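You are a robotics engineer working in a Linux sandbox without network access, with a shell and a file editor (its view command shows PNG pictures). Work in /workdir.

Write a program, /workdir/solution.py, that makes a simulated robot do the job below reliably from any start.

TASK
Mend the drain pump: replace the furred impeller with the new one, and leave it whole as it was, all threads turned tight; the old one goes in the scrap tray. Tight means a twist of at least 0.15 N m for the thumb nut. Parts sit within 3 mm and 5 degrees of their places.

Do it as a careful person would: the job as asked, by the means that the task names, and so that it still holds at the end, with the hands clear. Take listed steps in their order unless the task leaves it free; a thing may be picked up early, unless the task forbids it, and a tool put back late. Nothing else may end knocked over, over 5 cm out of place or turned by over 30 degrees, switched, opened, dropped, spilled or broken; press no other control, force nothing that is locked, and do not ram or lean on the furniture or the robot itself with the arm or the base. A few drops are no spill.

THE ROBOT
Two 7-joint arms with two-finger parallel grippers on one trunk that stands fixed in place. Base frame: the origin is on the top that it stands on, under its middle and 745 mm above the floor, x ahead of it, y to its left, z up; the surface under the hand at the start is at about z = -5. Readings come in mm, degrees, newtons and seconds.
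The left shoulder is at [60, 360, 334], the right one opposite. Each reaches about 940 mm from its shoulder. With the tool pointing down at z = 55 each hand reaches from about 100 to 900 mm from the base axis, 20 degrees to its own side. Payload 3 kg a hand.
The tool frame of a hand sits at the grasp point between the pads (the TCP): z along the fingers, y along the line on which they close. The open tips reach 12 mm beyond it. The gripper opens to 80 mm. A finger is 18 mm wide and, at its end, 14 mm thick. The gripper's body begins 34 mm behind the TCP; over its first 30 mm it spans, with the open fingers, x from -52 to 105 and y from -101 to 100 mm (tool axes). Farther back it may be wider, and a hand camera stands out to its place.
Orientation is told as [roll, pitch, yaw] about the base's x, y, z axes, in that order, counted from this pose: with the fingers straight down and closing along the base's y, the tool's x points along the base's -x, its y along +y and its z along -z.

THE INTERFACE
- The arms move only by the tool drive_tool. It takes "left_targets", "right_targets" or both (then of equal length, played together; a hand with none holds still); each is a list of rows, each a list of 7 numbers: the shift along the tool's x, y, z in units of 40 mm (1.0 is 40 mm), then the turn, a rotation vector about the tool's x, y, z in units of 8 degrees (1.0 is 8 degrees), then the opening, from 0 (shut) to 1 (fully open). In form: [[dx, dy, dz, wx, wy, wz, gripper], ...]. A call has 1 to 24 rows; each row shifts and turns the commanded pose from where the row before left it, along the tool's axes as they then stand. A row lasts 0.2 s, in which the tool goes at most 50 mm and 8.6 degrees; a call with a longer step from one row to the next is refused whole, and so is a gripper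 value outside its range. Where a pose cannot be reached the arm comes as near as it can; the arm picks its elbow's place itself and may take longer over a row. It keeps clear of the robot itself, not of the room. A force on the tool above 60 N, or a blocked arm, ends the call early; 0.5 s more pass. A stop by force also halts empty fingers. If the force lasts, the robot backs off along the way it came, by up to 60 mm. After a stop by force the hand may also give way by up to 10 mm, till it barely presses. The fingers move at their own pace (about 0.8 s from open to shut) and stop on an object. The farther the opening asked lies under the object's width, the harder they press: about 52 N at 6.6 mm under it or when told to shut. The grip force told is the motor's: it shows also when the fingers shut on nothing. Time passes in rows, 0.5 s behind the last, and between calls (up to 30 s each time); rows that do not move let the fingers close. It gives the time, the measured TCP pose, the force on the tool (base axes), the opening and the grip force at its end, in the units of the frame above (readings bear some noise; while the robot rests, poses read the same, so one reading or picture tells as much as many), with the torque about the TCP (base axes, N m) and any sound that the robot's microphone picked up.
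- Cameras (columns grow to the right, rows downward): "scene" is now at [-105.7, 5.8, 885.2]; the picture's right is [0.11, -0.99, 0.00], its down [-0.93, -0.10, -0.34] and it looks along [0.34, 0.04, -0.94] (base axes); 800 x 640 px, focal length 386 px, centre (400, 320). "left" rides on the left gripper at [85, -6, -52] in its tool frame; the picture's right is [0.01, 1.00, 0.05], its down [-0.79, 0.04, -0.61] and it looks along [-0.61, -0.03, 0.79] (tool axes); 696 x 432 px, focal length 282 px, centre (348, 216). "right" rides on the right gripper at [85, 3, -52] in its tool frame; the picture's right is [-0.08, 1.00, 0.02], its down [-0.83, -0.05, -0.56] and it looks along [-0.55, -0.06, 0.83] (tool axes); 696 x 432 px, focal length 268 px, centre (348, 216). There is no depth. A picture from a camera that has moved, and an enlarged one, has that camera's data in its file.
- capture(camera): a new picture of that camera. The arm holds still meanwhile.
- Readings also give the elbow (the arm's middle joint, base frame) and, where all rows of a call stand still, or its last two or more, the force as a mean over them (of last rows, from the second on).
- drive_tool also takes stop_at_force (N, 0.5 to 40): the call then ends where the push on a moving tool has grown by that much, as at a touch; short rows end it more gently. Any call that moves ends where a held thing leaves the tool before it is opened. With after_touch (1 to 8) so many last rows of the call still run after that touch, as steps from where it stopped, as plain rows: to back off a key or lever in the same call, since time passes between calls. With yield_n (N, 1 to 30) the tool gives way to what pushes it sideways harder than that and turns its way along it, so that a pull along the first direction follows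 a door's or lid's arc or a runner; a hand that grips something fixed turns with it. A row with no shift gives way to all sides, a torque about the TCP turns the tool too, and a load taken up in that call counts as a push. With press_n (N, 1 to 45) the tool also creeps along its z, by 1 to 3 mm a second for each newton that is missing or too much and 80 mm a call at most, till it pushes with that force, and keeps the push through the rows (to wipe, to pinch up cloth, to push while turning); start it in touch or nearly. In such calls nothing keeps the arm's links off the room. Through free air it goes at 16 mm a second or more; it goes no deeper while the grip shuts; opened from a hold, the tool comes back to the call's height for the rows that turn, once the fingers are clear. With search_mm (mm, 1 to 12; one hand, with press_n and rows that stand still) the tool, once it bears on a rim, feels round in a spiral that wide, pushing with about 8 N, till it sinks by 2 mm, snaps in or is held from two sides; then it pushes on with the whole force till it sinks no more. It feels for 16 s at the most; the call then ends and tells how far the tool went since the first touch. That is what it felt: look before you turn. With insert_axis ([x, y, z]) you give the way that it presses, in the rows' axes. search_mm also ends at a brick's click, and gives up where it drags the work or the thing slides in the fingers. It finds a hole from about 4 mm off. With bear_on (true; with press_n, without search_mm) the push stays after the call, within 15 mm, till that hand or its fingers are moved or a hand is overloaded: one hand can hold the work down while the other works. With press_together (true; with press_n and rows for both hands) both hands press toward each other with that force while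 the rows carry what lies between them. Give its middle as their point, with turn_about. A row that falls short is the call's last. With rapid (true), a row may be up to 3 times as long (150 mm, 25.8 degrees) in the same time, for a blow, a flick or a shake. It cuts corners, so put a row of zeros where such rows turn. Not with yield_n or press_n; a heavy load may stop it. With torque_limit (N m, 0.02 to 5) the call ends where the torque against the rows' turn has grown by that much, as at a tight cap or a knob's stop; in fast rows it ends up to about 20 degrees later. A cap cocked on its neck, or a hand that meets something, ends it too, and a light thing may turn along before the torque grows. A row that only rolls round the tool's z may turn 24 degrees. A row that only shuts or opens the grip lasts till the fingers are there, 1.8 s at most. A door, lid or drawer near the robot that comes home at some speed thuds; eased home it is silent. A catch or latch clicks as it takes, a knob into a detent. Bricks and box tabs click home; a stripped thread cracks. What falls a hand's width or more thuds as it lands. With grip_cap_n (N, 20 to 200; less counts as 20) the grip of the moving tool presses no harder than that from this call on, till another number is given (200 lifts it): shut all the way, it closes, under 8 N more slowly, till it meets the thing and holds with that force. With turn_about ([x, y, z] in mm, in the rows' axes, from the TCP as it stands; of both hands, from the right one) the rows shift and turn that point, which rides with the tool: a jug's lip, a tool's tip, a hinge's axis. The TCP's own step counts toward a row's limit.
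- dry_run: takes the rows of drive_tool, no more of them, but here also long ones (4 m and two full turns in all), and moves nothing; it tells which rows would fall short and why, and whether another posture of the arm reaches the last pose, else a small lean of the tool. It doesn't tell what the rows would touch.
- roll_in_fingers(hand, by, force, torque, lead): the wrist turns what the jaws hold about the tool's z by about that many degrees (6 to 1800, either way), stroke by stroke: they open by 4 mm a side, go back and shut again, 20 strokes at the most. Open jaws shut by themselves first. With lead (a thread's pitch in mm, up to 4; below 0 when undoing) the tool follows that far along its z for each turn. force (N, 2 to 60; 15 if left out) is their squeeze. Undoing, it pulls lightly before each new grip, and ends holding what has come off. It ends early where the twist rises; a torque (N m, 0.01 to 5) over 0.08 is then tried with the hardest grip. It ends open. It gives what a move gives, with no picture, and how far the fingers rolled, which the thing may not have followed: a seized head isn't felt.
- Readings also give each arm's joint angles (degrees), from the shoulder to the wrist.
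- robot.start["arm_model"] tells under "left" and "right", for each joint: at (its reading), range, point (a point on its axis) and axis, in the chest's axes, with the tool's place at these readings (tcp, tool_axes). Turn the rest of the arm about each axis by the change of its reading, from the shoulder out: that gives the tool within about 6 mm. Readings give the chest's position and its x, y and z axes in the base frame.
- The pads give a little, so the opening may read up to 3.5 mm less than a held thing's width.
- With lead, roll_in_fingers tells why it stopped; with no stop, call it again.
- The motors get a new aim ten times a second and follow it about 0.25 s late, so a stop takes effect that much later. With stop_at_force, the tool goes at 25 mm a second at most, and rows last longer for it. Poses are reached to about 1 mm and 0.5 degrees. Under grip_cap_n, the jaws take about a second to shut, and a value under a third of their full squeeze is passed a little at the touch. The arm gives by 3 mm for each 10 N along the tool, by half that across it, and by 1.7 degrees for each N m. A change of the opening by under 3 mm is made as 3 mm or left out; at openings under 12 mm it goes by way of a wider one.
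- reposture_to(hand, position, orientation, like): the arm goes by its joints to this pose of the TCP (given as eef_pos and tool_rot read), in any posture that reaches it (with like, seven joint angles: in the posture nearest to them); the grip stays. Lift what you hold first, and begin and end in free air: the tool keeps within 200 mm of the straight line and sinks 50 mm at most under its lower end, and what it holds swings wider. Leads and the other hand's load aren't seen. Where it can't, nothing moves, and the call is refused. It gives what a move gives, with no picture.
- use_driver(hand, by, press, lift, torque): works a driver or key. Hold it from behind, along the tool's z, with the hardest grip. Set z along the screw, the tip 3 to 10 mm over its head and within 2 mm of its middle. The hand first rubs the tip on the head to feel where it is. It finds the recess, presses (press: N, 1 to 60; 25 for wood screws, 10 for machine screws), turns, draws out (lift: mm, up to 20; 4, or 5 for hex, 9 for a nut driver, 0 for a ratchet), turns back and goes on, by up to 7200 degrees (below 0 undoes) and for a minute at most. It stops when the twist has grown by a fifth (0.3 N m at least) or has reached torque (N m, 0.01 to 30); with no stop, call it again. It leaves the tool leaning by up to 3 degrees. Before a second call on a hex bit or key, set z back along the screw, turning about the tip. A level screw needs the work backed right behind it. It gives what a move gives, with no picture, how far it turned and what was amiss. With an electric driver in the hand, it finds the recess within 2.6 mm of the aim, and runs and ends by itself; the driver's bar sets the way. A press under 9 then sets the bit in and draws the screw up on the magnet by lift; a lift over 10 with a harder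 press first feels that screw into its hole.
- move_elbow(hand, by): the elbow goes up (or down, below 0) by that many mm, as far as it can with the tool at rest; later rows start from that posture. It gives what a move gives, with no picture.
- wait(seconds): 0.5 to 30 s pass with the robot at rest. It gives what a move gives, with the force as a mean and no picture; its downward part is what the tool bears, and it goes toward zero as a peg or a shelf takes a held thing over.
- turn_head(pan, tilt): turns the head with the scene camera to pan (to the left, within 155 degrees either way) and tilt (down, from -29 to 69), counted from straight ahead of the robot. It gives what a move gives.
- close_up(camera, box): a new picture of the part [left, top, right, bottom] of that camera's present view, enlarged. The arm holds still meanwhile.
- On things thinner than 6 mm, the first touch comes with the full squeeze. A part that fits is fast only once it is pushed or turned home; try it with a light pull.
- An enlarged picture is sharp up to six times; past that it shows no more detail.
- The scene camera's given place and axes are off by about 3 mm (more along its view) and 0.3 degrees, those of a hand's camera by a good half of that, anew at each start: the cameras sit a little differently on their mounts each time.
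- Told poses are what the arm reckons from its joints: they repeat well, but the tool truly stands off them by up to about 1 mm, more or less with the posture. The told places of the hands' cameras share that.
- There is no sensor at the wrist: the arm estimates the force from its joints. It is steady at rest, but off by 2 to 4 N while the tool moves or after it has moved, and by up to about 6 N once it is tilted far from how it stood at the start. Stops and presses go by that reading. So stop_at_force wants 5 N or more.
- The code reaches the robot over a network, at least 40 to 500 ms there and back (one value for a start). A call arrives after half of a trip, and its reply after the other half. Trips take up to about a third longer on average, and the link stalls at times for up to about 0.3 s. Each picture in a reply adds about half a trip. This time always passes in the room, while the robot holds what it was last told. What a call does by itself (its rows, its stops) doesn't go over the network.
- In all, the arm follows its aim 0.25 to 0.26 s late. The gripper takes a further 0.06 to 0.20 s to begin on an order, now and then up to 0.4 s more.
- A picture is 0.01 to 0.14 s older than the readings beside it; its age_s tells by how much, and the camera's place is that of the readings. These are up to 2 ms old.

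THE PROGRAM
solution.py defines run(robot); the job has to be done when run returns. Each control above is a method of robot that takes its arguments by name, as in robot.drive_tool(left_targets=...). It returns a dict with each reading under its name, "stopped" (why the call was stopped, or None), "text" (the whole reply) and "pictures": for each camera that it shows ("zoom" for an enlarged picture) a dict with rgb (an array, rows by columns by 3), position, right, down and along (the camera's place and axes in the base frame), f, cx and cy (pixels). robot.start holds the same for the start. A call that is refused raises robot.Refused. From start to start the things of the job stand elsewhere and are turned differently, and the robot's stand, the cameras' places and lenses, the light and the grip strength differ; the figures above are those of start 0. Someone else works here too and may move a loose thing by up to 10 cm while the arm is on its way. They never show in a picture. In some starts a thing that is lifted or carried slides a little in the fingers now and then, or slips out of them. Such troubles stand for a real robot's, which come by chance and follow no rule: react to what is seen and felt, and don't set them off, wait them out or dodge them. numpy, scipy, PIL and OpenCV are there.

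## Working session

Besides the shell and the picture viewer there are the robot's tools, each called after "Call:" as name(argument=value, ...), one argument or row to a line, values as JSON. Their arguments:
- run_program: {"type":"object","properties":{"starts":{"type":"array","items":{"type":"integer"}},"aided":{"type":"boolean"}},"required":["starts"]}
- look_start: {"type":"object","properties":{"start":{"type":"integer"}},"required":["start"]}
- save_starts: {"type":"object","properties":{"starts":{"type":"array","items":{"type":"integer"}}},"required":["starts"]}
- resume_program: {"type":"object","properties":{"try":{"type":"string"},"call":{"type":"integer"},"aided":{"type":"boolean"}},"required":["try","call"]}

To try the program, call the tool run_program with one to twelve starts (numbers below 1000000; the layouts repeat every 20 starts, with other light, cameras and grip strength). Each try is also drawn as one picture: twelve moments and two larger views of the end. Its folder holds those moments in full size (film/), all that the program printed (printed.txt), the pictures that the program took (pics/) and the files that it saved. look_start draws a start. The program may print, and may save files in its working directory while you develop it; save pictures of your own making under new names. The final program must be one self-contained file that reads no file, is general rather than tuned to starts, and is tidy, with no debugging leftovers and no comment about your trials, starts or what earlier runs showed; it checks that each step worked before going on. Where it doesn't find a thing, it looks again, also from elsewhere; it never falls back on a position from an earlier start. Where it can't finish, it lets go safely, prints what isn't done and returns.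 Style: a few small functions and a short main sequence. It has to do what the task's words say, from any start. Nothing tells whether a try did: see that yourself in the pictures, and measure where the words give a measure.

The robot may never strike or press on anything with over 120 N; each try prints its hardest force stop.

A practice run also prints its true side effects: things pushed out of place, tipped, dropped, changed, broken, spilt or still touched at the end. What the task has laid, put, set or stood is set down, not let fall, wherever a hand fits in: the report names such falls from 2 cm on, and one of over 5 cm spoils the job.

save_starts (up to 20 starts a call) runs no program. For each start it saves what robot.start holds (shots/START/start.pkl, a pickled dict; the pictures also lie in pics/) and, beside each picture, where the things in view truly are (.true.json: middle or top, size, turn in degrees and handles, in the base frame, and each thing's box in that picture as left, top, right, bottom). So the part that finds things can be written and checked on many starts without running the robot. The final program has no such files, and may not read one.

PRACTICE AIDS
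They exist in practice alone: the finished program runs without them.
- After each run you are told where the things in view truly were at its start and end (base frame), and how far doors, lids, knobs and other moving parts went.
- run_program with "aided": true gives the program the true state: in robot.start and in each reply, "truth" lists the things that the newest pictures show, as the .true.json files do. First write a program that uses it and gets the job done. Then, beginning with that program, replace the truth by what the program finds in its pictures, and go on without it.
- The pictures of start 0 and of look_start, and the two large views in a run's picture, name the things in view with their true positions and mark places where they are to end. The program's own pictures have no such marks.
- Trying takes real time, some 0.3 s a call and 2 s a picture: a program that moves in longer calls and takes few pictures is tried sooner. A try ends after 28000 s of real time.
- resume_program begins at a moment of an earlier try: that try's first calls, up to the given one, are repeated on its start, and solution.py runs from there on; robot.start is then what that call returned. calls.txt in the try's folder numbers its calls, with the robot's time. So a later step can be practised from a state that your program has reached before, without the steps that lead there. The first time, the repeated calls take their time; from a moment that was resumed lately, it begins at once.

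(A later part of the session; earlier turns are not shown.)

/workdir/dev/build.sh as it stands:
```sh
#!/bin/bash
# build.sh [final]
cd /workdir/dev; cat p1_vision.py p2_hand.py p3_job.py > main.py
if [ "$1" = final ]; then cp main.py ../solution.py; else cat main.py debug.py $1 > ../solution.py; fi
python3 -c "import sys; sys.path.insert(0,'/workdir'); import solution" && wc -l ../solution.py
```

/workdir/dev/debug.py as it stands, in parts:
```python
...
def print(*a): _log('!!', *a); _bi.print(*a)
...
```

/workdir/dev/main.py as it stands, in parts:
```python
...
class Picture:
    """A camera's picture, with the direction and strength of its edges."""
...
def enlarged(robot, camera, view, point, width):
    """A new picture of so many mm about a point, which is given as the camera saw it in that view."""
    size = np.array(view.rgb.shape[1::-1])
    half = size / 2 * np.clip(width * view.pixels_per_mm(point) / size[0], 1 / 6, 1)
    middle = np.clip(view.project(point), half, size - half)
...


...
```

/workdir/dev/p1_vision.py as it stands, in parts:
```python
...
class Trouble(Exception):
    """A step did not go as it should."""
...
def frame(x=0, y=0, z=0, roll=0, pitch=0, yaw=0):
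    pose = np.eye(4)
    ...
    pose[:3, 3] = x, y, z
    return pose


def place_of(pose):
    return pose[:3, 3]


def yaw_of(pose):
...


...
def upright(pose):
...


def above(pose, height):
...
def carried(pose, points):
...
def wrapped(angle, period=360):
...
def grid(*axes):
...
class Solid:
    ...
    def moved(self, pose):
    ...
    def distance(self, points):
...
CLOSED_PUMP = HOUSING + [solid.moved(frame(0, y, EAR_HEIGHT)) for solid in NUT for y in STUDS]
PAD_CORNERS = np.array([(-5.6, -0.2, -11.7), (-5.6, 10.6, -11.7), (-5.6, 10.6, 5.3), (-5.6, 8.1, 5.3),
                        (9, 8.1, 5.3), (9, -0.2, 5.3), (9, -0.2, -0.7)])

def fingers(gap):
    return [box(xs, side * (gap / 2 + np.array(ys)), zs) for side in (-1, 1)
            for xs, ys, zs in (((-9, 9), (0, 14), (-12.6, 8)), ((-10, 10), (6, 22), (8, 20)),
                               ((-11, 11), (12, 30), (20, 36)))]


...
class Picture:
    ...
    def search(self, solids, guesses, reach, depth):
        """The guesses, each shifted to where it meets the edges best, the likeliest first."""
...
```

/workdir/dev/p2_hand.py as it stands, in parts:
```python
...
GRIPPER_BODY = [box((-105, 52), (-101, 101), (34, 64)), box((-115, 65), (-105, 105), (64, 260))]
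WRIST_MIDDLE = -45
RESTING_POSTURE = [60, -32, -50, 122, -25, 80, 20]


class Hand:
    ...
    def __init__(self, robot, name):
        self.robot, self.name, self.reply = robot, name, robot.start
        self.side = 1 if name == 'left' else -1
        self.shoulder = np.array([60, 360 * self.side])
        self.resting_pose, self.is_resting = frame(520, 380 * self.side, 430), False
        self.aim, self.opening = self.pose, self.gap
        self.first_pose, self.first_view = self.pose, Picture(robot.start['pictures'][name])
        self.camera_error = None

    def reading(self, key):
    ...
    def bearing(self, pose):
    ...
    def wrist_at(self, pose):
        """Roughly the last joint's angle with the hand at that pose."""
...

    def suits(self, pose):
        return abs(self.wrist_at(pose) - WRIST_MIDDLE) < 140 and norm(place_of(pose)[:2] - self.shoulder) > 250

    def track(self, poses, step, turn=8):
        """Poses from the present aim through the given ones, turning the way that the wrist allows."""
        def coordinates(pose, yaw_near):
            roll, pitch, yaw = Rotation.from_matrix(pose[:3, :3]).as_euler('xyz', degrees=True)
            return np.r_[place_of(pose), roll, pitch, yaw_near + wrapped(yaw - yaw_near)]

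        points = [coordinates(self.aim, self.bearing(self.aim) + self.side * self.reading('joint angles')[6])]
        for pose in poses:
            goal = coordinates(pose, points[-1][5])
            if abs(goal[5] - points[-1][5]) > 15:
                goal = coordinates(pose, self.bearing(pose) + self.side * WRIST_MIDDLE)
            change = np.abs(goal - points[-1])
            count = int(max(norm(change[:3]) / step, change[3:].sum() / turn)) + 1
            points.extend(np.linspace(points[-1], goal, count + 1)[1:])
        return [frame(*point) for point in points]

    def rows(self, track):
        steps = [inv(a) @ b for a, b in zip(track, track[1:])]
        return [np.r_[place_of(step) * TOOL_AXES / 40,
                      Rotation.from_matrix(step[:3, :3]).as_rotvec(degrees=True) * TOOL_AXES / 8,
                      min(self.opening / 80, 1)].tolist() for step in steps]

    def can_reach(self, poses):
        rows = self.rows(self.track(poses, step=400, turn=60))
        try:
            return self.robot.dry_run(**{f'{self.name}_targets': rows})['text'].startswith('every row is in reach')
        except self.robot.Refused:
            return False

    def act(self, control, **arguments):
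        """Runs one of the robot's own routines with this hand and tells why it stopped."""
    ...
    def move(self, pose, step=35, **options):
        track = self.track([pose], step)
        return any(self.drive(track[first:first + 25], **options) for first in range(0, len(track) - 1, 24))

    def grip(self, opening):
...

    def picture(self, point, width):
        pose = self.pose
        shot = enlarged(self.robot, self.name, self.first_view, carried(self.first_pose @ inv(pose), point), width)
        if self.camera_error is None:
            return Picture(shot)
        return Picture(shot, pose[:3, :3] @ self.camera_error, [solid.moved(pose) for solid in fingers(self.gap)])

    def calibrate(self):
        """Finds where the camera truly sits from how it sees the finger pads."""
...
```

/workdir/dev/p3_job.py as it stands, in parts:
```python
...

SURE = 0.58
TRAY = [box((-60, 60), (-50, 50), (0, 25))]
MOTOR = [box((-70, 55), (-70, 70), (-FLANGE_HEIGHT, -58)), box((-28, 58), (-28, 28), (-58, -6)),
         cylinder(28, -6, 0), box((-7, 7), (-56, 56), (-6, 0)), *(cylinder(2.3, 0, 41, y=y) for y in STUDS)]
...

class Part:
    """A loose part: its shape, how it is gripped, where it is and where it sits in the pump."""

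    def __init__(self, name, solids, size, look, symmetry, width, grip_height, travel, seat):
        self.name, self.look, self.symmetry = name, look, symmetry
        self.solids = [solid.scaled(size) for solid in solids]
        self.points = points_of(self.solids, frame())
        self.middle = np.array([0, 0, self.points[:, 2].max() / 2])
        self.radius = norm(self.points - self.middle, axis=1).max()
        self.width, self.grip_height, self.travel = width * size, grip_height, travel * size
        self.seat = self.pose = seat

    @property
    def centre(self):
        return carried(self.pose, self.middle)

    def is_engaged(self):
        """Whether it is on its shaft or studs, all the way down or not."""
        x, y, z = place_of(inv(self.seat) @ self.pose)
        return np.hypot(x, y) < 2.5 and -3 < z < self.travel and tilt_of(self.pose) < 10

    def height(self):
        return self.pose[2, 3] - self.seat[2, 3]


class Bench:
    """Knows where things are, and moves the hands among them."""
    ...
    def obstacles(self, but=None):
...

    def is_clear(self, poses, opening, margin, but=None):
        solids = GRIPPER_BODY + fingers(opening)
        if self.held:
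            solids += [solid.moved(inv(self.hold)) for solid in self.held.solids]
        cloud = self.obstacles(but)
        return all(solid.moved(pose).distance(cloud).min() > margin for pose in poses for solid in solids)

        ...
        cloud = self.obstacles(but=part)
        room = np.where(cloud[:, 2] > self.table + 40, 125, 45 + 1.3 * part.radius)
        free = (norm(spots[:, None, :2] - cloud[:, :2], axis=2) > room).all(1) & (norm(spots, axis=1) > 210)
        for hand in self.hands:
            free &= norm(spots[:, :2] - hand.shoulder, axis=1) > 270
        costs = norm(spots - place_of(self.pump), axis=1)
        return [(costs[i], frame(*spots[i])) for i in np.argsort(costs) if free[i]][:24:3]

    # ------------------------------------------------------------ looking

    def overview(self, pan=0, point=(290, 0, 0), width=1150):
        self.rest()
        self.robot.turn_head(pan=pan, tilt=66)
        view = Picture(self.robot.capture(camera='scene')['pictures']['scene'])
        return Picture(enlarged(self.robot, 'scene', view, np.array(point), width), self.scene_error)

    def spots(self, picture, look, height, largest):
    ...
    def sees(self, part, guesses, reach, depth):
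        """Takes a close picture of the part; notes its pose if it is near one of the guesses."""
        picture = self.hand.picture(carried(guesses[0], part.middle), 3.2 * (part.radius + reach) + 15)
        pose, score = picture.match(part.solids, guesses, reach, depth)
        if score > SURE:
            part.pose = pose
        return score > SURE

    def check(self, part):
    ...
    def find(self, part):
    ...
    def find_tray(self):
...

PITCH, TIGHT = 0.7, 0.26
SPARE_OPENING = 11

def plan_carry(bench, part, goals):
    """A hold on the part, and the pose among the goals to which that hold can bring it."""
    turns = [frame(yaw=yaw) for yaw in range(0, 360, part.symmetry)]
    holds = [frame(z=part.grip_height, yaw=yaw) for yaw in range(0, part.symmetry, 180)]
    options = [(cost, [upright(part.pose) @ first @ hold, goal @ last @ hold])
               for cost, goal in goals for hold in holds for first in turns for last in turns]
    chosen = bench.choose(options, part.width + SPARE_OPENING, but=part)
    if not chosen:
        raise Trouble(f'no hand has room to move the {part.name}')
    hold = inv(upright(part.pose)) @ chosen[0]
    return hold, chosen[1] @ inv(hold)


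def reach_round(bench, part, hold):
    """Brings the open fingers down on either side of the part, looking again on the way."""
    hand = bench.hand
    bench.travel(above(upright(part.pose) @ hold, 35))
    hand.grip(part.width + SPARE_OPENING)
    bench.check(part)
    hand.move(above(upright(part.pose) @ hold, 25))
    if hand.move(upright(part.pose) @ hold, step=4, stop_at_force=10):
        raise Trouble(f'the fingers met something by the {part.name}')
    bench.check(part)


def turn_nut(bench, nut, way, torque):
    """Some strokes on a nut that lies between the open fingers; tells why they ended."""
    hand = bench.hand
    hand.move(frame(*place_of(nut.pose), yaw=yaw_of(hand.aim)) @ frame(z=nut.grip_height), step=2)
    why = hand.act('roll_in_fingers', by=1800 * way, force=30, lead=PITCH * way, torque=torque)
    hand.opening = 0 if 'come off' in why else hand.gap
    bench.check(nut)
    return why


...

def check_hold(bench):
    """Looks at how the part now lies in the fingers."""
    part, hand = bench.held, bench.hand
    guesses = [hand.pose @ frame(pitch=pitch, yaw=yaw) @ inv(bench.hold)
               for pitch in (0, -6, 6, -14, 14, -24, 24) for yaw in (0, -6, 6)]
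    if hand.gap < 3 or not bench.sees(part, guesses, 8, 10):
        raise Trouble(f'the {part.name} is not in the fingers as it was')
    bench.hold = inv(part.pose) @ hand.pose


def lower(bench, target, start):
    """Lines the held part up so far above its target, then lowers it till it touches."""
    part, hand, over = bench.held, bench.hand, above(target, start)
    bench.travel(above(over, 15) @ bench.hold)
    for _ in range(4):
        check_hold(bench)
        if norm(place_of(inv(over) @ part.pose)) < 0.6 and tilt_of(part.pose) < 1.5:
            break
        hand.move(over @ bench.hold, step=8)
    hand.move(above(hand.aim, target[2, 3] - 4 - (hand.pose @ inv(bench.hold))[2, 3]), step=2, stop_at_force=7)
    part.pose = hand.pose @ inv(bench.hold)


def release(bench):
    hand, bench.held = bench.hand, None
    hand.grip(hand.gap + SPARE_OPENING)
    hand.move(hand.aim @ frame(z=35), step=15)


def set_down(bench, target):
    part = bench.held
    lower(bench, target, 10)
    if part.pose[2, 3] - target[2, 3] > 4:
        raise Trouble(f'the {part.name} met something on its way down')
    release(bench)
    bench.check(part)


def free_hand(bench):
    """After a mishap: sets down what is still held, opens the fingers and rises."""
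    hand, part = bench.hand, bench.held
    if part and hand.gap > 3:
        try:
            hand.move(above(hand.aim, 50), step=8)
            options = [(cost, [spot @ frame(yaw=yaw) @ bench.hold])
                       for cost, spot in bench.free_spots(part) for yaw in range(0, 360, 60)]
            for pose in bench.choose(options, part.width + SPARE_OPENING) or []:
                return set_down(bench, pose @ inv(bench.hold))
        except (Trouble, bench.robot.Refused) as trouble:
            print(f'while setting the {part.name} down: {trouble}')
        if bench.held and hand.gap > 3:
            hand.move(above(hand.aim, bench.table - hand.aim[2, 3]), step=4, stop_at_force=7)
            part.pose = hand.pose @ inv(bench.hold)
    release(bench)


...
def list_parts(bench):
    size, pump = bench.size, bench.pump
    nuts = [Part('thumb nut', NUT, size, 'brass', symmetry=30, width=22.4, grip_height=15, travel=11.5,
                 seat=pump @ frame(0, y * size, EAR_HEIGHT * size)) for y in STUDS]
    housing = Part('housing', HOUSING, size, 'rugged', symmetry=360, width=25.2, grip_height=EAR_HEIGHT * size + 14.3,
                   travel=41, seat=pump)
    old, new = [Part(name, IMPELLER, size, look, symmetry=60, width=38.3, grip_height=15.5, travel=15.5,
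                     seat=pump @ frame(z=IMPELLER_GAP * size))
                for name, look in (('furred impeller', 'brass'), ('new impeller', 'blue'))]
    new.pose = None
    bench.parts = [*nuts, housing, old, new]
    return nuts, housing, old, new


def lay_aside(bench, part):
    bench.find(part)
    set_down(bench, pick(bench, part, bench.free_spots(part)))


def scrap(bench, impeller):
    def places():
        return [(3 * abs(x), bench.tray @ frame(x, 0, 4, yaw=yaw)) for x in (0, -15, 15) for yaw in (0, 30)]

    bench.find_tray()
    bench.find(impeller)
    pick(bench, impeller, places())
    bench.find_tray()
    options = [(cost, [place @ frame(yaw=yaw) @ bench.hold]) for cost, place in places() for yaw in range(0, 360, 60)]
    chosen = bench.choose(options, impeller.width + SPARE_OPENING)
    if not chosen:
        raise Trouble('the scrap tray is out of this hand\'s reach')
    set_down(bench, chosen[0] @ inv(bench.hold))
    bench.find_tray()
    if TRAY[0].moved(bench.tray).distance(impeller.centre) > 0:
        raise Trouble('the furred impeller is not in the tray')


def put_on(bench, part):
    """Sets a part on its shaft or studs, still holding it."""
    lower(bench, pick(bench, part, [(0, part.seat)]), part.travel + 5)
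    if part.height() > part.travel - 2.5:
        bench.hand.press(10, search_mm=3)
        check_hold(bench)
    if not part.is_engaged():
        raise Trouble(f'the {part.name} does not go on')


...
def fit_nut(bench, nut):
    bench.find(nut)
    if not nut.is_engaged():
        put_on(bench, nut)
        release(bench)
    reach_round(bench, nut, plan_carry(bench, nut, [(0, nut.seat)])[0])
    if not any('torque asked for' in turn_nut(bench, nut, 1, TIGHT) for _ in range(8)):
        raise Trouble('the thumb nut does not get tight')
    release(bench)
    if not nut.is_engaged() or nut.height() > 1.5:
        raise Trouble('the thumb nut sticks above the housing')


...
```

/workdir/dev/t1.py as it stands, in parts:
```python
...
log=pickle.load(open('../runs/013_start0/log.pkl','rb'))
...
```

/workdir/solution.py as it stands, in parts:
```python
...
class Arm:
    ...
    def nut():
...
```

```bash
cd /workdir/dev
python3 - <<'E'
import re
def sub(f,a,b):
    s=open(f).read(); assert a in s,(f,a[:60]); open(f,'w').write(s.replace(a,b))
def between(f,a,b,new):
    s=open(f).read(); i=s.index(a); j=s.index(b,i); open(f,'w').write(s[:i]+new+s[j:])
open('ed.py','w').write('''def sub(f,a,b):
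    s=open(f).read(); assert a in s,(f,a[:60]); open(f,'w').write(s.replace(a,b))
def between(f,a,b,new):
    s=open(f).read(); i=s.index(a); j=s.index(b,i) if b else len(s); open(f,'w').write(s[:i]+new+s[j:])
V,H,J='p1_vision.py','p2_hand.py','p3_job.py'
''')
V,H,J='p1_vision.py','p2_hand.py','p3_job.py'
between(V,'PAD_CORNERS =','\n\n\ndef fingers','''PAD_CORNERS = np.array([(-8.75, 0, -9.6), (-8.75, 9.35, -9.6), (-8.75, 9.35, 5.5), (-8.75, 7.9, 5.5),
                        (8.75, 7.9, 5.5), (8.75, 0, 5.5)])''')
between(H,'    def track(self','    def rows(self','''    def coordinates(self, pose):
        """Place, roll, pitch and yaw, with the yaw counted the way that the wrist can turn."""
        roll, pitch, yaw = Rotation.from_matrix(pose[:3, :3]).as_euler('xyz', degrees=True)
        near = self.bearing(pose) + self.side * WRIST_MIDDLE
        if abs(wrapped(yaw - yaw_of(self.aim))) < 15:
            near = self.bearing(self.aim) + self.side * self.reading('joint angles')[6]
        return np.r_[place_of(pose), roll, pitch, near + wrapped(yaw - near)]

    def track(self, start, goal, step, turn=8):
        """Poses along the straight way, at most so many mm and degrees apart."""
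        start, goal = self.coordinates(start), self.coordinates(goal)
        change = np.abs(goal - start)
        count = int(max(norm(change[:3]) / step, change[3:].sum() / turn)) + 2
        return [frame(*point) for point in np.linspace(start, goal, count)]

''')
sub(H,"rows = self.rows(self.track(poses, step=400, turn=60))","rows = [row for a, b in zip([self.aim, *poses], poses) for row in self.rows(self.track(a, b, 400, 60))]")
sub(H,"self.track([pose], step)","self.track(self.aim, pose, step)")
sub(H,"RESTING_POSTURE = [60, -32, -50, 122, -25, 80, 20]\n","SAFE_HEIGHT = 430\nRESTING_POSTURE, WORKING_POSTURE = [60, -32, -50, 122, -25, 80, 20], [53, -20, 0, 127, 0, 73, 0]\n")
sub(H,"        self.resting_pose, self.is_resting = frame(520, 380 * self.side, 430), False\n        self.aim, self.opening = self.pose, self.gap\n","        self.aim, self.opening, self.is_resting = self.pose, self.gap, False\n")
sub(H,"    def picture(self, point","""    def take_posture(self, x, y, yaw, posture):
        self.move(above(self.aim, SAFE_HEIGHT - self.aim[2, 3]), step=45)
        self.move(frame(x, y, SAFE_HEIGHT, yaw=yaw), step=45)
        self.act('reposture_to', position=[x, y, SAFE_HEIGHT], orientation=[0, 0, yaw], like=posture)

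    def rest(self):
        \"\"\"Takes the arm out of the other arm's way and out of the head's view.\"\"\"
        if not self.is_resting:
            self.take_posture(520, 380 * self.side, 0, RESTING_POSTURE)
            self.is_resting = True

    def get_ready(self):
        \"\"\"Brings the hand over the bench, with the elbow up.\"\"\"
        self.take_posture(330, 0, -50 * self.side, WORKING_POSTURE)

    def is_cramped(self):
        return abs(self.reading('joint angles')[2]) > 40

    def picture(self, point""")
sub(H,"    def suits(self, pose):","""    def awkwardness(self, pose):
        return abs(self.wrist_at(pose)) + 3 * max(0, 420 - norm(place_of(pose)[:2] - self.shoulder))

    def suits(self, pose):""")
between(J,'    def is_clear(','    # ------------------------------------------------------------ looking','''    def route(self, start, goal):
        """Up, across at the least height that clears everything, and down."""
        solids, cloud = gripper(max(self.hand.gap, 50)), self.obstacles()
        if self.held:
            solids += [solid.moved(inv(self.hold)) for solid in self.held.solids]
        if np.abs(self.hand.coordinates(goal) - self.hand.coordinates(start))[[0, 1, 3, 4, 5]].max() < 5:
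            return [goal]
        for level in range(40, SAFE_HEIGHT, 20):
            up, down = (above(pose, max(0, level - pose[2, 3])) for pose in (start, goal))
            if is_clear(solids, self.hand.track(up, down, 20), cloud, 14):
                break
        return [up] * int(level > start[2, 3]) + [down] * int(level > goal[2, 3]) + [goal]

    def travel(self, goal):
        for pose in self.route(self.hand.aim, goal):
            self.hand.move(pose)

    def rest(self):
        for hand in self.hands:
            hand.rest()

    def use(self, hand):
        if hand is not self.hand:
            self.rest()
            self.hand = hand
        if hand.is_resting or (hand.is_cramped() and not self.held):
            hand.get_ready()
        if hand.camera_error is None:
            hand.calibrate()

    def can_visit(self, poses):
        stops = [self.hand.aim]
        for pose in poses:
            stops += self.route(stops[-1], above(pose, 30)) + [pose]
        return self.hand.can_reach(stops[1:])

    def choose(self, options, opening, but=None):
        """The handiest of the options, each a cost and some hand poses, that a hand can reach with room to spare."""
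        solids, cloud = gripper(opening), self.obstacles(but)
        for hand in [self.hand] if self.held else self.hands:
            suited = [(cost + sum(map(hand.awkwardness, poses)), poses)
                      for cost, poses in options if all(map(hand.suits, poses))]
            suited.sort(key=lambda option: option[0])
            for poses in itertools.islice((p for _, p in suited if is_clear(solids, p, cloud, 2)), 30):
                self.use(hand)
                if self.can_visit(poses):
                    return poses
        return None

    def free_spots(self, part):
        """Poses on the table with room for the part and the hand, each with a cost."""
        spots = grid(np.arange(160, 560, 30), np.arange(-330, 360, 30), self.table).reshape(-1, 3)
        cloud = self.obstacles(but=part)
        keep_off = [(np.zeros(2), 200), *((hand.shoulder, 240) for hand in self.hands)]
        if part.radius > 40:
            keep_off += [(place_of(thing)[:2], 135) for thing in [self.tray, self.parts[-1].pose] if thing is not None]
        free = [spot for spot in spots if norm(spot[:2] - cloud[:, :2], axis=1).min() > part.radius + 32
                and all(norm(spot[:2] - middle) > distance for middle, distance in keep_off)]
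        poses = [frame(*spot, yaw=yaw) for spot in free for yaw in (0, 45, 90, 135)]
        return [(norm(place_of(pose) - place_of(self.pump)), pose) for pose in poses
                if is_clear(gripper(60), [above(pose, part.grip_height)], cloud, 18)]

''')
sub(J,"class Part:",'''def gripper(opening):
    return GRIPPER_BODY + fingers(opening)


def is_clear(solids, poses, cloud, margin):
    return all(solid.distance(carried(inv(pose), cloud)).min() > margin for pose in poses for solid in solids)


class Part:''')
sub(J,"        self.seat = self.pose = seat\n","        self.turns = [frame(yaw=yaw) for yaw in range(0, 360, symmetry)]\n        self.seat = self.pose = seat\n")
sub(J,"""        if score > SURE:
            part.pose = pose
""","""        if score > SURE:
            part.pose = pose @ frame(yaw=yaw_of(inv(pose) @ self.hand.aim) * (part.symmetry == ROUND))
""")
sub(J,"SURE = 0.58\n","SURE = 0.58\nROUND = 45\n")
sub(J,"symmetry=30","symmetry=ROUND")
between(J,'def plan_carry','def reach_round','''def plan_hold(bench, part, goals):
    """Chooses a hand, and a hold on the part with which that hand can bring it to one of the goals."""
    holds = [frame(z=part.grip_height, yaw=yaw) for yaw in range(0, part.symmetry, 180)]
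    grasps = [(turn, hold, upright(part.pose) @ turn @ hold) for turn in part.turns for hold in holds]
    options = [(cost, [grasp, goal @ turn @ hold])
               for cost, goal in goals for _, hold, grasp in grasps for turn in part.turns]
    chosen = bench.choose(options, part.width + SPARE_OPENING, but=part)
    if not chosen:
        raise Trouble(f'no hand has room to move the {part.name}')
    turn, hold = next((turn, hold) for turn, hold, grasp in grasps if grasp is chosen[0])
    part.pose = part.pose @ turn
    return hold


def choose_target(bench, goals):
    """The pose among the goals to which the held part is best brought."""
    part = bench.held
    options = [(cost, [goal @ turn @ bench.hold]) for cost, goal in goals for turn in part.turns]
    chosen = bench.choose(options, part.width + SPARE_OPENING)
    if not chosen:
        bench.hand.get_ready()
        chosen = bench.choose(options, part.width + SPARE_OPENING)
    if not chosen:
        raise Trouble(f'the hand cannot bring the {part.name} to its place')
    return chosen[0] @ inv(bench.hold)


''')
between(J,'def turn_nut','def check_hold','''def turn_nut(bench, nut, degrees, torque):
    """Some strokes on a nut that lies between the open fingers; tells why they ended."""
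    hand = bench.hand
    hand.move(frame(*place_of(nut.pose), yaw=yaw_of(hand.aim)) @ frame(z=nut.grip_height), step=2)
    why = hand.act('roll_in_fingers', by=degrees, force=30, lead=PITCH if degrees > 0 else -PITCH, torque=torque)
    hand.opening = 0 if 'come off' in why else hand.gap
    bench.check(nut)
    return why


def pick(bench, part, goals):
    """Takes the part up in a way that suits the goals, unscrewing it if need be."""
    hold = plan_hold(bench, part, goals)
    hand = bench.hand
    reach_round(bench, part, hold)
    is_engaged = part.is_engaged()
    if is_engaged and part.name == 'thumb nut':
        if not any('come off' in turn_nut(bench, part, -1800, 1) for _ in range(8)):
            raise Trouble('the thumb nut does not come off')
    hand.grip(0)
    if abs(hand.gap + 1.2 - part.width) > 3:
        raise Trouble(f'the fingers did not close squarely on the {part.name}')
    bench.held, bench.hold = part, inv(part.pose) @ hand.pose
    hand.move(above(hand.aim, 15 + is_engaged * (part.travel - part.height())), step=4)
    check_hold(bench)


''')
between(J,'def lower(','def release','''def lower(bench, target, start):
    """Lines the held part up so far above its target, then lowers it till it touches."""
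    part, hand, over = bench.held, bench.hand, above(target, start)
    bench.travel(above(over, 12) @ bench.hold)
    for _ in range(4):
        check_hold(bench)
        errors = carried(part.pose, part.points) - carried(over, part.points)
        if norm(errors[:, :2], axis=1).max() < 0.5 and np.abs(errors[:, 2]).max() < 3:
            break
        hand.move(over @ bench.hold, step=8)
    hand.move(above(hand.aim, -start - 4), step=2, stop_at_force=7)
    part.pose = hand.pose @ inv(bench.hold)


''')
sub(J,"def set_down(bench, target):\n    part = bench.held\n","def set_down(bench, goals):\n    part, target = bench.held, choose_target(bench, goals)\n")
between(J,"            options = [(cost, [spot @ frame(yaw=yaw) @ bench.hold])","        except (Trouble","            return set_down(bench, bench.free_spots(part))\n")
between(J,'def lay_aside','    if part.height() > part.travel - 2.5','''def lay_aside(bench, part):
    bench.find(part)
    pick(bench, part, [(0, upright(part.pose))])
    set_down(bench, bench.free_spots(part))


def scrap(bench, impeller):
    def places():
        return [(3 * abs(x), bench.tray @ frame(x, 0, 4, yaw=yaw)) for x in (0, -15, 15) for yaw in (0, 30)]

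    bench.find(impeller)
    pick(bench, impeller, places())
    bench.find_tray()
    set_down(bench, places())
    bench.find_tray()
    if TRAY[0].moved(bench.tray).distance(impeller.centre) > 0:
        raise Trouble('the furred impeller is not in the tray')


def put_on(bench, part):
    """Sets a part on its shaft or studs, still holding it."""
    pick(bench, part, [(0, part.seat)])
    lower(bench, choose_target(bench, [(0, part.seat)]), part.travel + 5)
''')
between(J,"    reach_round(bench, nut, plan_carry","    release(bench)\n    if not nut.is_engaged() or",'''    reach_round(bench, nut, plan_hold(bench, nut, [(0, nut.seat)]))
    if not any('torque asked for' in turn_nut(bench, nut, 900, SNUG) for _ in range(6)):
        raise Trouble('the thumb nut does not get tight')
    turn_nut(bench, nut, 60, TIGHT)
''')
sub(J,"PITCH, TIGHT = 0.7, 0.26","PITCH, SNUG, TIGHT = 0.7, 0.2, 0.26")
E
export OMP_NUM_THREADS=1; python3 t1.py | head -8 | sed 's/\[ *0\.[6-9][^]]*\]//g'; ./build.sh
cat > lg.py <<'E'
import sys,glob,re
# lg.py RUN [mode]  : summary of logs
for d in sorted(glob.glob(f'/workdir/runs/{sys.argv[1]}*'),key=lambda d:int(d.split('start')[-1])):
    try: L=open(d+'/log.txt').read().split('\n')
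    except: print(d,'no log'); continue
    sc=[float(m[1]) for l in L if (m:=re.search(r' m\d+ .*? (\d\.\d\d) \[',l))]
    print(d.split('/')[-1],'low scores',sorted(sc)[:4],'dry',sum(' dry ' in l for l in L),'left',sum(' drive l' in l for l in L),'search',sum('search_mm' in l for l in L),[l for l in L if 'END' in l or 'CRASH' in l])
    for l in L:
        if '!!' in l or 'REFUSED' in l or 'Error' in l: print('    ',l[:200])
E
```

```text
10 [-2.9 -1.7  1.6] 0.99 k 0.9910 err [ 0.2 -0.3  0.2]  k 0.9856 err   H 62.9 10.9s
15 [-0.3  1.4 -4.4] 0.99 k 1.0275 err [0.2 0.2 0.7]  k 1.0251 err   H 63.4 11.2s
16 [-4.9 -0.5  1.3] 0.99 k 0.9907 err [-0.1  0.4 -0.1]  k 0.9865 err   H 63.9 11.3s
18 [-0.8  1.3  0.5] 0.99 k 0.9745 err [-0.7 -0.6 -1.3]  k 0.9743 err [ 0.  -0.5 -1. ]  H 63.6 11.4s
19 [-0.2 -0.5 -3.7] 0.99 k 0.9847 err [ 1.4  0.7 -0.7]  k 0.9797 err [-0.4  0.2 -0.2]  H 63.3 11.4s
2 [ 0.1  0.7 -1.5] 0.99 k 0.9915 err [-1.1 -0.3  0.2]  k 0.9920 err [ 0.1 -0.1  0. ]  H 62.5 11.6s
4 [-2.2 -0.3 -0.6] 0.99 k 0.9682 err   k 0.9686 err   H 64.0 11.7s
9 [0.  0.6 1. ] 0.99 k 1.0241 err [ 0.3 -0.5  0.4]  k 1.0195 err [ 0.2 -0.5  0.8]  H 62.8 11.6s
936 ../solution.py
```

Call:
run_program(
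  starts=[10,16,19,2,7,1],
  aided=true,
)

```text
start 10: the program ran to its end; ended at 1050 s after 355 calls; force stops 0; side effects: none; picture: runs/017_start10/film.png
truly, at the start (base frame, mm): new impeller middle [379.0, -89.0, 7.0], turned 17.0 degrees; pump housing middle [304.0, 64.0, 84.0], turned -84.0 degrees; thumb nut middle [313.0, 113.0, 95.0], turned 120.0 degrees; thumb nut middle [322.0, 18.0, 96.0], turned -142.0 degrees; scrap tray top [259.0, -141.0, 1.0], turned -53.0 degrees; leaflet middle [569.0, 73.0, 137.0], turned -81.0 degrees
truly, at the end (base frame, mm): pump housing middle [331.0, 66.0, 84.0], turned 96.0 degrees; thumb nut middle [313.0, 113.0, 95.0], turned -170.0 degrees; thumb nut middle [322.0, 18.0, 95.0], turned 108.0 degrees; furred impeller middle [258.0, -142.0, 11.0], turned -113.0 degrees; scrap tray top [259.0, -141.0, 1.0], turned -53.0 degrees
fit_housing: stopped in row 4 (right hand): the held thing left the tool

start 16: the program ran to its end; ended at 1104 s after 329 calls; force stops 0; side effects: none; picture: runs/017_start16/film.png
truly, at the start (base frame, mm): new impeller middle [208.0, -44.0, 2.0], turned 92.0 degrees; pump housing middle [276.0, 81.0, 79.0], turned -93.0 degrees; thumb nut middle [293.0, 128.0, 90.0], turned 1.0 degrees; thumb nut middle [287.0, 33.0, 90.0], turned 18.0 degrees; scrap tray top [320.0, -155.0, -4.0], turned 128.0 degrees; leaflet middle [578.0, 53.0, 133.0], turned -91.0 degrees; scrap tray middle [320.0, -155.0, 4.0], turned 128.0 degrees
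truly, at the end (base frame, mm): pump housing middle [277.0, 82.0, 79.0], turned -93.0 degrees; thumb nut middle [293.0, 128.0, 90.0], turned -144.0 degrees; thumb nut middle [287.0, 33.0, 90.0], turned 28.0 degrees; furred impeller middle [319.0, -155.0, 6.0], turned -112.0 degrees; scrap tray top [320.0, -155.0, -4.0], turned 128.0 degrees

start 19: the program ran to its end; ended at 1164 s after 387 calls; force stops 0; side effects: none; picture: runs/017_start19/film.png
truly, at the start (base frame, mm): new impeller middle [152.0, -76.0, 3.0], turned -101.0 degrees; pump housing middle [231.0, 77.0, 80.0], turned -97.0 degrees; thumb nut middle [249.0, 122.0, 92.0], turned -148.0 degrees; thumb nut middle [238.0, 29.0, 90.0], turned -97.0 degrees; scrap tray top [282.0, -162.0, -3.0], turned -50.0 degrees; leaflet middle [503.0, 118.0, 123.0], turned -77.0 degrees; scrap tray middle [282.0, -162.0, 6.0], turned -50.0 degrees
truly, at the end (base frame, mm): pump housing middle [231.0, 77.0, 80.0], turned -97.0 degrees; thumb nut middle [249.0, 122.0, 91.0], turned 164.0 degrees; thumb nut middle [238.0, 29.0, 91.0], turned 175.0 degrees; furred impeller middle [282.0, -162.0, 7.0], turned -110.0 degrees; scrap tray top [282.0, -162.0, -3.0], turned -50.0 degrees; leaflet middle [503.0, 118.0, 123.0], turned -77.0 degrees
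scrap: out of reach
fit_impeller: the new impeller is not home

start 2: the program ran to its end; ended at 563 s after 202 calls; force stops 0; side effects: none; picture: runs/017_start2/film.png
truly, at the start (base frame, mm): new impeller middle [424.0, -51.0, 3.0], turned -148.0 degrees; pump housing middle [323.0, 47.0, 80.0], turned -87.0 degrees; thumb nut middle [334.0, 96.0, 92.0], turned -148.0 degrees; thumb nut middle [339.0, 1.0, 91.0], turned -87.0 degrees; scrap tray top [389.0, -142.0, -3.0], turned -41.0 degrees; leaflet middle [581.0, -50.0, 127.0], turned -86.0 degrees; scrap tray middle [389.0, -142.0, 5.0], turned -41.0 degrees
truly, at the end (base frame, mm): new impeller middle [424.0, -51.0, 3.0], turned -148.0 degrees; pump housing middle [310.0, 226.0, 17.0], turned 0.0 degrees; thumb nut middle [220.0, 180.0, -1.0], turned -162.0 degrees; thumb nut middle [190.0, 120.0, -1.0], turned -93.0 degrees; furred impeller middle [389.0, -143.0, 7.0], turned -131.0 degrees; scrap tray top [389.0, -142.0, -3.0], turned -41.0 degrees; scrap tray middle [389.0, -142.0, 5.0], turned -41.0 degrees; leaflet middle [581.0, -50.0, 127.0], turned -86.0 degrees
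fit_impeller: no hand has room to move the new impeller
fit_impeller: no hand has room to move the new impeller
fit_impeller: no hand has room to move the new impeller
fit_impeller: no hand has room to move the new impeller
fit_impeller: no hand has room to move the new impeller
CRASH .seat)])
    ~~~~^^^^^^^^^^^^^^^^^^^^^^^^^^^^^^^
  File "solution.py", line 710, in pick
    hold = plan_hold(bench, part, goals)
  File "solution.py", line 667, in plan_hold
    raise Trouble(f'no hand has room to move the {part.name}')
<run_path>.Trouble: no hand has room to move the new impeller

start 7: the program ran to its end; ended at 1091 s after 350 calls; force stops 0; side effects: none; picture: runs/017_start7/film.png
truly, at the start (base frame, mm): new impeller middle [80.0, -139.0, 1.0], turned 11.0 degrees; pump housing middle [225.0, 21.0, 81.0], turned -90.0 degrees; thumb nut middle [239.0, 71.0, 93.0], turned -108.0 degrees; thumb nut middle [239.0, -28.0, 94.0], turned -143.0 degrees; scrap tray top [342.0, -145.0, -5.0], turned 116.0 degrees; leaflet middle [546.0, -32.0, 123.0], turned -98.0 degrees; scrap tray middle [342.0, -145.0, 3.0], turned 116.0 degrees
truly, at the end (base frame, mm): pump housing middle [225.0, 21.0, 81.0], turned -90.0 degrees; thumb nut middle [239.0, 71.0, 93.0], turned 31.0 degrees; thumb nut middle [239.0, -28.0, 93.0], turned 111.0 degrees; furred impeller middle [341.0, -145.0, 5.0], turned -123.0 degrees; scrap tray top [342.0, -145.0, -5.0], turned 116.0 degrees

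start 1: the program ran to its end; ended at 573 s after 178 calls; force stops 0; side effects: none; picture: runs/017_start1/film.png
truly, at the start (base frame, mm): new impeller middle [280.0, -134.0, 2.0], turned 69.0 degrees; pump housing middle [293.0, -24.0, 79.0], turned -97.0 degrees; thumb nut middle [312.0, 22.0, 90.0], turned -97.0 degrees; thumb nut middle [301.0, -73.0, 91.0], turned 28.0 degrees; scrap tray top [286.0, -319.0, -4.0], turned 28.0 degrees; leaflet middle [590.0, 10.0, 134.0], turned -101.0 degrees; scrap tray middle [286.0, -319.0, 4.0], turned 28.0 degrees
truly, at the end (base frame, mm): new impeller middle [280.0, -134.0, 2.0], turned 69.0 degrees; pump housing middle [280.0, 166.0, 16.0], turned 0.0 degrees; thumb nut middle [400.0, 150.0, -2.0], turned -120.0 degrees; thumb nut middle [190.0, 120.0, -2.0], turned -123.0 degrees; furred impeller middle [286.0, -318.0, 6.0], turned -91.0 degrees; scrap tray top [286.0, -319.0, -4.0], turned 28.0 degrees; scrap tray middle [286.0, -319.0, 4.0], turned 28.0 degrees
scrap: out of reach
CRASH 375, in <genexpr>
    return any(self.drive(track[first:first + 25], **options) for first in range(0, len(track) - 1, 24))
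               ~~~~~~~~~~^^^^^^^^^^^^^^^^^^^^^^^^^^^^^^^^^^^^
  File "solution.py", line 370, in drive
    raise Trouble(stopped.split(';')[0])
<run_path>.Trouble: out of reach
```

```bash
cd /workdir && python3 dev/lg.py 017
```

```text
017_start1 low scores [0.63, 0.67, 0.72, 0.72] dry 0 left 24 search 0 ['178|573 CRASH Traceback (most recent call last):', '    try: _run(_Spy(robot)); _log(\'== END\', f\'real={_time.time() - _S["t0"]:.0f}\')']
     176|571 !! scrap: out of reach
017_start2 low scores [0.5, 0.65, 0.7, 0.72] dry 0 left 2 search 0 ['202|563 CRASH Traceback (most recent call last):', '    try: _run(_Spy(robot)); _log(\'== END\', f\'real={_time.time() - _S["t0"]:.0f}\')']
     176|540 !! fit_impeller: no hand has room to move the new impeller
     182|544 !! fit_impeller: no hand has room to move the new impeller
     188|550 !! fit_impeller: no hand has room to move the new impeller
     194|554 !! fit_impeller: no hand has room to move the new impeller
     200|559 !! fit_impeller: no hand has room to move the new impeller
017_start7 low scores [0.67, 0.68, 0.69, 0.7] dry 1 left 22 search 0 ['350|1091 == END real=1050']
017_start10 low scores [0.66, 0.67, 0.7, 0.7] dry 0 left 2 search 0 ['355|1050 == END real=1083']
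     226|566 !! fit_housing: stopped in row 4 (right hand): the held thing left the tool
017_start16 low scores [0.51, 0.66, 0.67, 0.69] dry 0 left 2 search 0 ['329|1104 == END real=1112']
017_start19 low scores [0.68, 0.69, 0.7, 0.7] dry 1 left 2 search 1 ['387|1164 == END real=1152']
     159|521 !! scrap: out of reach
     233|627 !! fit_impeller: the new impeller is not home
```

```bash
cd /workdir && cat > dev/sl.sh <<'E'
#!/bin/bash
# sl.sh run from to : log lines by call number
awk -F'|' -v a=$2 -v b=$3 '$1+0>=a && $1+0<=b' /workdir/runs/$1/log.txt | sed -E 's/ Tz -?[0-9.]+//; s/drive //; s/ +/ /g; s/stopped in row [0-9]+ \([a-z]+ hand\)//; s/the force on the tool changed.*/TOUCH/; s/stop_at_force/saf/' | { if [ -z "$4" ]; then sed -E 's/ j\[[^]]*\]//'; else cat; fi; } | cut -c1-260
E
chmod +x dev/sl.sh; sed -i "s/if 'END' in l or 'CRASH' in l/if re.match(r'\\\\d+.*(END|CRASH)',l)/" dev/lg.py; dev/sl.sh 017_start10 221 262; echo; dev/sl.sh 017_start19 156 161 j; dev/sl.sh 017_start19 218 234; echo; dev/sl.sh 017_start1 172 178 j
```

```text
221|559 m54 housing 0.83 [460.0 -270.0 -3.8]y0.1t0.1 d[0.0 0.1 0.3] TRUE pump ho[446 -270 21]t0
222|561 r [460.6 -270.8 39.7] [0.1 -0.1 0.0] F[0 1 2] gap 24.6 
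223|563 r [460.2 -270.8 53.8] [0.1 -0.1 0.0] F[2 1 -1] gap 24.6 
224|563 m55 housing(held) 0.84 [459.4 -271.0 10.8]y-0.0t0.1 d[-0.2 -1.0 0.4] TRUE pump ho[445 -271 36]t0
226|566 * r [459.9 -270.7 137.7] [0.1 -0.2 0.1] F[0 1 1] gap 0.0 : the held thing left the tool 
226|566 !! fit_housing: : the held thing left the tool
227|567 r [459.9 -270.6 137.8] [0.1 -0.2 0.0] F[0 1 1] gap 11.0 
228|569 r [459.4 -270.9 172.8] [0.1 -0.2 0.0] F[-0 1 -0] gap 11.0 
230|570 r [459.1 -270.8 100.4] [0.1 -0.2 0.1] F[1 0 2] gap 11.0 
231|571 r [459.0 -271.0 100.4] [0.1 -0.2 0.0] F[0 -0 2] gap 80.0 
232|571 m56 housing 0.81 [493.6 -269.8 -4.2]y-179.7t0.0 d[34.2 1.1 -15.0] TRUE pump ho[480 -269 21]t0
234|576 r [493.7 -269.8 74.3] [0.0 0.2 0.4] F[1 -1 1] gap 80.0 
235|577 r [493.9 -269.9 74.6] [0.0 0.2 0.3] F[2 -1 1] gap 36.0 
236|577 m57 housing 0.81 [493.7 -269.9 -3.8]y-179.7t0.0 d[0.1 -0.1 0.3] TRUE pump ho[480 -269 21]t0
237|579 r [493.6 -270.2 64.7] [0.0 0.2 0.4] F[0 -0 2] gap 36.0 
238|581 * r {'saf': 10} [494.0 -269.6 39.1] [0.0 0.2 0.4] F[0 -1 2] gap 36.0 
239|581 m58 housing 0.79 [493.7 -269.7 -3.8]y-179.7t0.1 d[-0.1 0.2 0.1] TRUE pump ho[480 -269 21]t0
240|583 r [494.0 -269.9 39.1] [0.0 -0.2 0.3] F[1 -1 1] gap 24.6 
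241|584 r [493.8 -269.9 54.0] [0.0 -0.1 0.3] F[1 0 1] gap 24.6 
242|584 m59 housing(held) 0.77 [493.4 -270.0 10.6]y-179.7t0.3 d[0.0 -0.3 -0.5] TRUE pump ho[480 -270 36]t0
244|588 r [493.2 -269.9 159.9] [0.0 -0.1 0.3] F[2 2 -2] gap 24.6 
245|594 r [318.4 65.9 159.8] [-0.2 -0.3 -174.9] F[0 1 0] gap 24.6 
246|594 m60 housing(held) 0.78 [318.4 66.4 116.7]y4.9t1.1 d[-0.2 0.2 0.3] TRUE pump ho[332 67 142]t0
247|597 r [319.4 65.4 147.0] [0.3 -1.3 -174.5] F[0 1 0] gap 24.6 
248|597 m61 housing(held) 0.77 [318.7 65.5 104.1]y5.5t0.1 d[0.1 0.0 0.2] TRUE pump ho[333 67 129]t1
249|600 r [318.4 65.8 148.6] [0.3 -1.2 -174.5] F[1 2 -1] gap 24.6 
250|600 m62 housing(held) 0.75 [318.0 65.7 105.0]y5.5t0.1 d[0.2 -0.2 -0.7] TRUE pump ho[332 67 130]t1
251|608 * r {'saf': 7} [317.9 65.3 102.6] [0.3 -1.3 -174.5] F[-1 1 2] gap 24.6 : TOUCH
252|609 r [317.9 65.4 102.4] [0.3 -1.3 -174.5] F[-0 1 2] gap 35.7 
253|610 r [318.7 65.6 137.8] [0.3 -1.3 -174.5] F[0 1 -1] gap 35.7 
254|610 m63 housing 0.76 [317.6 65.4 58.7]y5.7t0.5 d[0.2 0.2 -0.2] TRUE new imp[317 65 72]t0
254|610 == fit_nut thumb nut seat [322.3 18.0 88.3]y5.4t0.0 k=0.9907 table=-3.7 real=642
255|613 r [319.2 65.4 430.3] [0.2 -1.2 -174.5] F[1 1 2] gap 35.7 
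256|618 r [330.9 -0.2 429.6] [-0.1 0.3 49.6] F[0 2 2] gap 35.7 
257|620 repos r [329.6 0.3 430.3] [0.2 -0.1 50.0] F[-0 1 1] gap 35.7 
259|624 r [310.5 268.6 66.3] [0.0 0.2 60.1] F[1 -1 -0] gap 35.7 
260|625 r [310.7 268.5 66.4] [0.0 0.1 60.1] F[1 -1 -0] gap 80.0 
261|625 m64 thumb n 0.83 [310.3 270.5 -3.6]y23.9t0.3 d[0.3 0.1 -0.2] TRUE thumb n[310 270 3]t0

157|518 dry right hand would fall short: row 1 (row 1: joint 4 at its end (1 is at the shoulder); short by 31.0 mm and 2.0 degrees; another po
159|521 r [280.2 -162.5 70.9] [0.1 0.2 61.3] F[-0 -1 0] gap 36.7 j[103 -0 -62 173 -1 7 -19] right hand out of reach, approached as far as the arm can: row 5 (row 5: joint 4 at its end (1 is at the shoulder); short by 8.0 mm and 2.0 degrees)
159|521 !! scrap: out of reach
160|523 r [279.9 -162.1 120.7] [0.2 0.2 61.2] F[1 -1 -1] gap 36.7 j[85 -21 -56 172 -42 27 9] 
218|603 m50 new imp 0.80 [153.0 -74.6 -7.7]y48.7t0.2 d[-0.1 0.3 0.5] TRUE new imp[152 -76 3]t0
219|606 r [153.6 -74.7 6.9] [-0.1 -0.2 48.3] F[-0 -1 0] gap 36.7 
220|607 r [153.9 -74.7 21.3] [-0.1 -0.2 48.3] F[-0 -1 -1] gap 36.7 
221|607 m51 new imp(held) 0.78 [154.1 -74.6 6.1]y48.5t0.4 d[0.9 -0.0 -0.5] TRUE new imp[153 -76 18]t0
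223|610 r [154.3 -75.1 139.7] [0.0 0.1 48.3] F[1 0 -1] gap 36.7 
224|612 r [244.9 75.9 140.1] [0.1 0.5 53.3] F[0 -2 -0] gap 36.7 
225|614 r [244.5 76.2 104.3] [0.1 0.5 53.3] F[0 -1 0] gap 36.7 
226|614 m52 new imp(held) 0.73 [244.3 76.4 89.5]y53.3t0.6 d[-0.3 0.2 0.3] TRUE new imp[243 75 101]t1
227|616 r [244.3 76.0 91.8] [-0.3 0.2 53.3] F[1 -1 -0] gap 36.7 
228|616 m53 new imp(held) 0.73 [244.6 76.1 76.9]y53.4t0.4 d[0.3 -0.1 -0.1] TRUE new imp[243 75 88]t0
229|620 * r {'saf': 7} [245.2 76.9 79.7] [-0.3 0.2 53.2] F[1 -1 0] gap 36.7 : TOUCH
230|624 * r {'press_n': 45} [245.3 77.8 70.5] [0.0 -0.1 53.4] F[-8 -13 48] gap 36.7 
231|625 r [245.2 77.5 71.7] [-0.1 -0.1 53.4] F[1 -2 -0] gap 47.9 
232|627 r [245.1 75.8 87.7] [0.0 -0.1 53.4] F[0 -0 -0] gap 47.9 
233|627 m54 new imp 0.83 [244.6 76.9 58.5]y53.8t0.3 d[-0.1 0.8 1.7] TRUE new imp[244 76 69]t0
233|627 !! fit_impeller: the new impeller is not home
234|628 r [244.9 76.0 87.6] [-0.4 0.3 53.4] F[0 -1 -1] gap 58.7 

172|565 * l {'saf': 7} [286.0 -318.7 10.4] [0.1 0.5 -60.9] F[-0 -2 2] gap 37.1 j[67 56 6 81 -7 44 14] 
173|567 l [285.9 -318.6 10.3] [0.2 0.5 -60.9] F[1 -2 -3] gap 48.4 j[67 56 6 81 -7 44 15] 
174|568 l [286.1 -317.9 42.7] [0.4 0.9 -60.9] F[1 -1 -2] gap 48.4 j[67 52 6 83 -7 46 15] 
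175|568 m43 furred 0.85 [286.0 -319.2 -5.6]y-61.3t0.7 d[-0.2 0.3 -0.3] TRUE scrap t[286 -319 4]t0
176|571 l [286.0 -319.4 341.8] [0.4 0.9 -60.9] F[0 -1 -1] gap 48.4 j[65 33 10 71 -5 78 13] left hand out of reach, approached as far as the arm can: row 8 (row 8: the arm would meet the other arm; short by 43.0 mm and 0.0 degrees)
176|571 !! scrap: out of reach
177|572 l [286.1 -319.4 341.8] [0.4 0.9 -60.9] F[0 -1 -1] gap 59.3 j[65 33 10 71 -5 78 13] 
178|573 l [286.1 -319.4 341.8] [0.4 0.9 -60.9] F[0 -1 -1] gap 59.3 j[65 33 10 71 -5 78 13] left hand out of reach, approached as far as the arm can: row 1 (row 1: the arm would meet the other arm; short by 12.0 mm and 0.0 degrees)
178|573 CRASH Traceback (most recent call last):
```

```bash
cd /workdir && for s in 7 10 16 19; do echo $s; grep -E "== (scrap)|m[0-9]+ furred  |press_n" runs/017_start$s/log.txt | sed -n '1p;4p;6,9p' | sed -E 's/ j\[[^]]*\]//; s/ d\[[^]]*\]//' | cut -c1-130; grep -B1 "== fit_housing" runs/017_start$s/log.txt | head -1 | cut -c1-130; done; cp solution.py tmp/sol_keep.py; cat > dev/x_shape.py <<'E'
def _run(robot):
    b=Bench(robot); b.rest(); R,L=b.hands; R.get_ready(); robot.turn_head(pan=0,tilt=45); log=[]
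    def see(cam):
        p=robot.capture(camera=cam)['pictures'][cam]
        log.append((enlarged(robot,cam,Picture(p),carried(R.pose,np.array([-20,0,60])),480),R.pose))
    R.move(frame(380,-20,480,yaw=0)); see('scene')
    R.move(frame(380,-20,480,yaw=90)); see('scene')
    R.move(frame(380,0,500,pitch=-80,yaw=90)); see('scene')
    L.move(frame(380,230,520,pitch=-55,yaw=-90)); see('left')
    _pk.dump(log,open('log.pkl','wb'))
E
dev/build.sh x_shape.py
```

```text
7
139|462 == scrap furred impeller seat [238.4 21.2 58.3]y0.0t0.0 k=1.0299 table=-9.7 real=446
153|483  m37 furred  0.75 [238.7 22.3 57.9]y60.1t0.6 TRUE furred [239 21 69]t0
212|582  * drive l {'press_n': 45} [239.6 20.5 72.0] [0.2 0.0 -59.4] F[-7 9 42] Tz 0.23 gap 38.8  
215|586  m51 new imp 0.86 [239.2 20.6 57.5]y-59.7t0.5 d[0.8 -0.6 -0.8] TRUE new imp[239 21 69]t0
10
143|467 == scrap furred impeller seat [317.9 65.3 61.7]y5.4t0.0 k=0.9907 table=-3.7 real=468
155|480  m38 furred  0.73 [318.6 66.6 61.4]y65.5t0.4 TRUE furred [317 65 72]t0
205|539  * drive r {'press_n': 45} [318.1 65.6 76.8] [-0.3 -0.5 65.7] F[-6 -8 44] Tz 0.07 gap 37.1  
208|542  m51 new imp 0.78 [318.0 65.7 61.7]y65.7t0.3 d[0.2 0.4 0.0] TRUE new imp[317 65 72]t0
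16
133|518 == scrap furred impeller seat [290.6 81.2 56.8]y-3.2t0.0 k=0.9942 table=-8.8 real=516
145|534  m36 furred  0.78 [290.9 82.1 56.6]y57.0t0.3 TRUE furred [290 81 67]t0
190|597  * drive r {'press_n': 45} [291.2 82.1 71.6] [0.0 -0.5 56.9] F[-6 -9 44] Tz 0.12 gap 37.2  
193|601  m48 new imp 0.85 [291.1 81.6 57.0]y57.0t0.2 d[0.6 0.4 0.2] TRUE new imp[290 81 68]t0
19
137|494 == scrap furred impeller seat [244.7 76.1 56.9]y-6.6t0.0 k=0.9835 table=-8.1 real=489
149|509  m36 furred  0.81 [244.7 76.9 57.0]y53.4t0.3 TRUE furred [244 76 68]t0
174|539  m41 furred  0.79 [430.2 -298.9 -8.4]y45.0t0.5 TRUE furred [429 -299 3]t0
181|554  m42 furred  0.81 [429.8 -299.7 -8.3]y-15.0t0.6 TRUE furred [429 -299 3]t0
184|558  m43 furred  0.79 [429.4 -299.6 -7.9]y-15.0t0.3 TRUE furred [429 -299 3]t0
201|578  m47 furred  0.84 [283.4 -161.1 -4.0]y39.4t1.0 TRUE scrap t[282 -162 6]t0
261|662  m62 new imp 0.84 [244.8 76.9 57.9]y53.7t0.4 d[0.1 0.8 1.1] TRUE new imp[244 76 69]t0
946 ../solution.py
```

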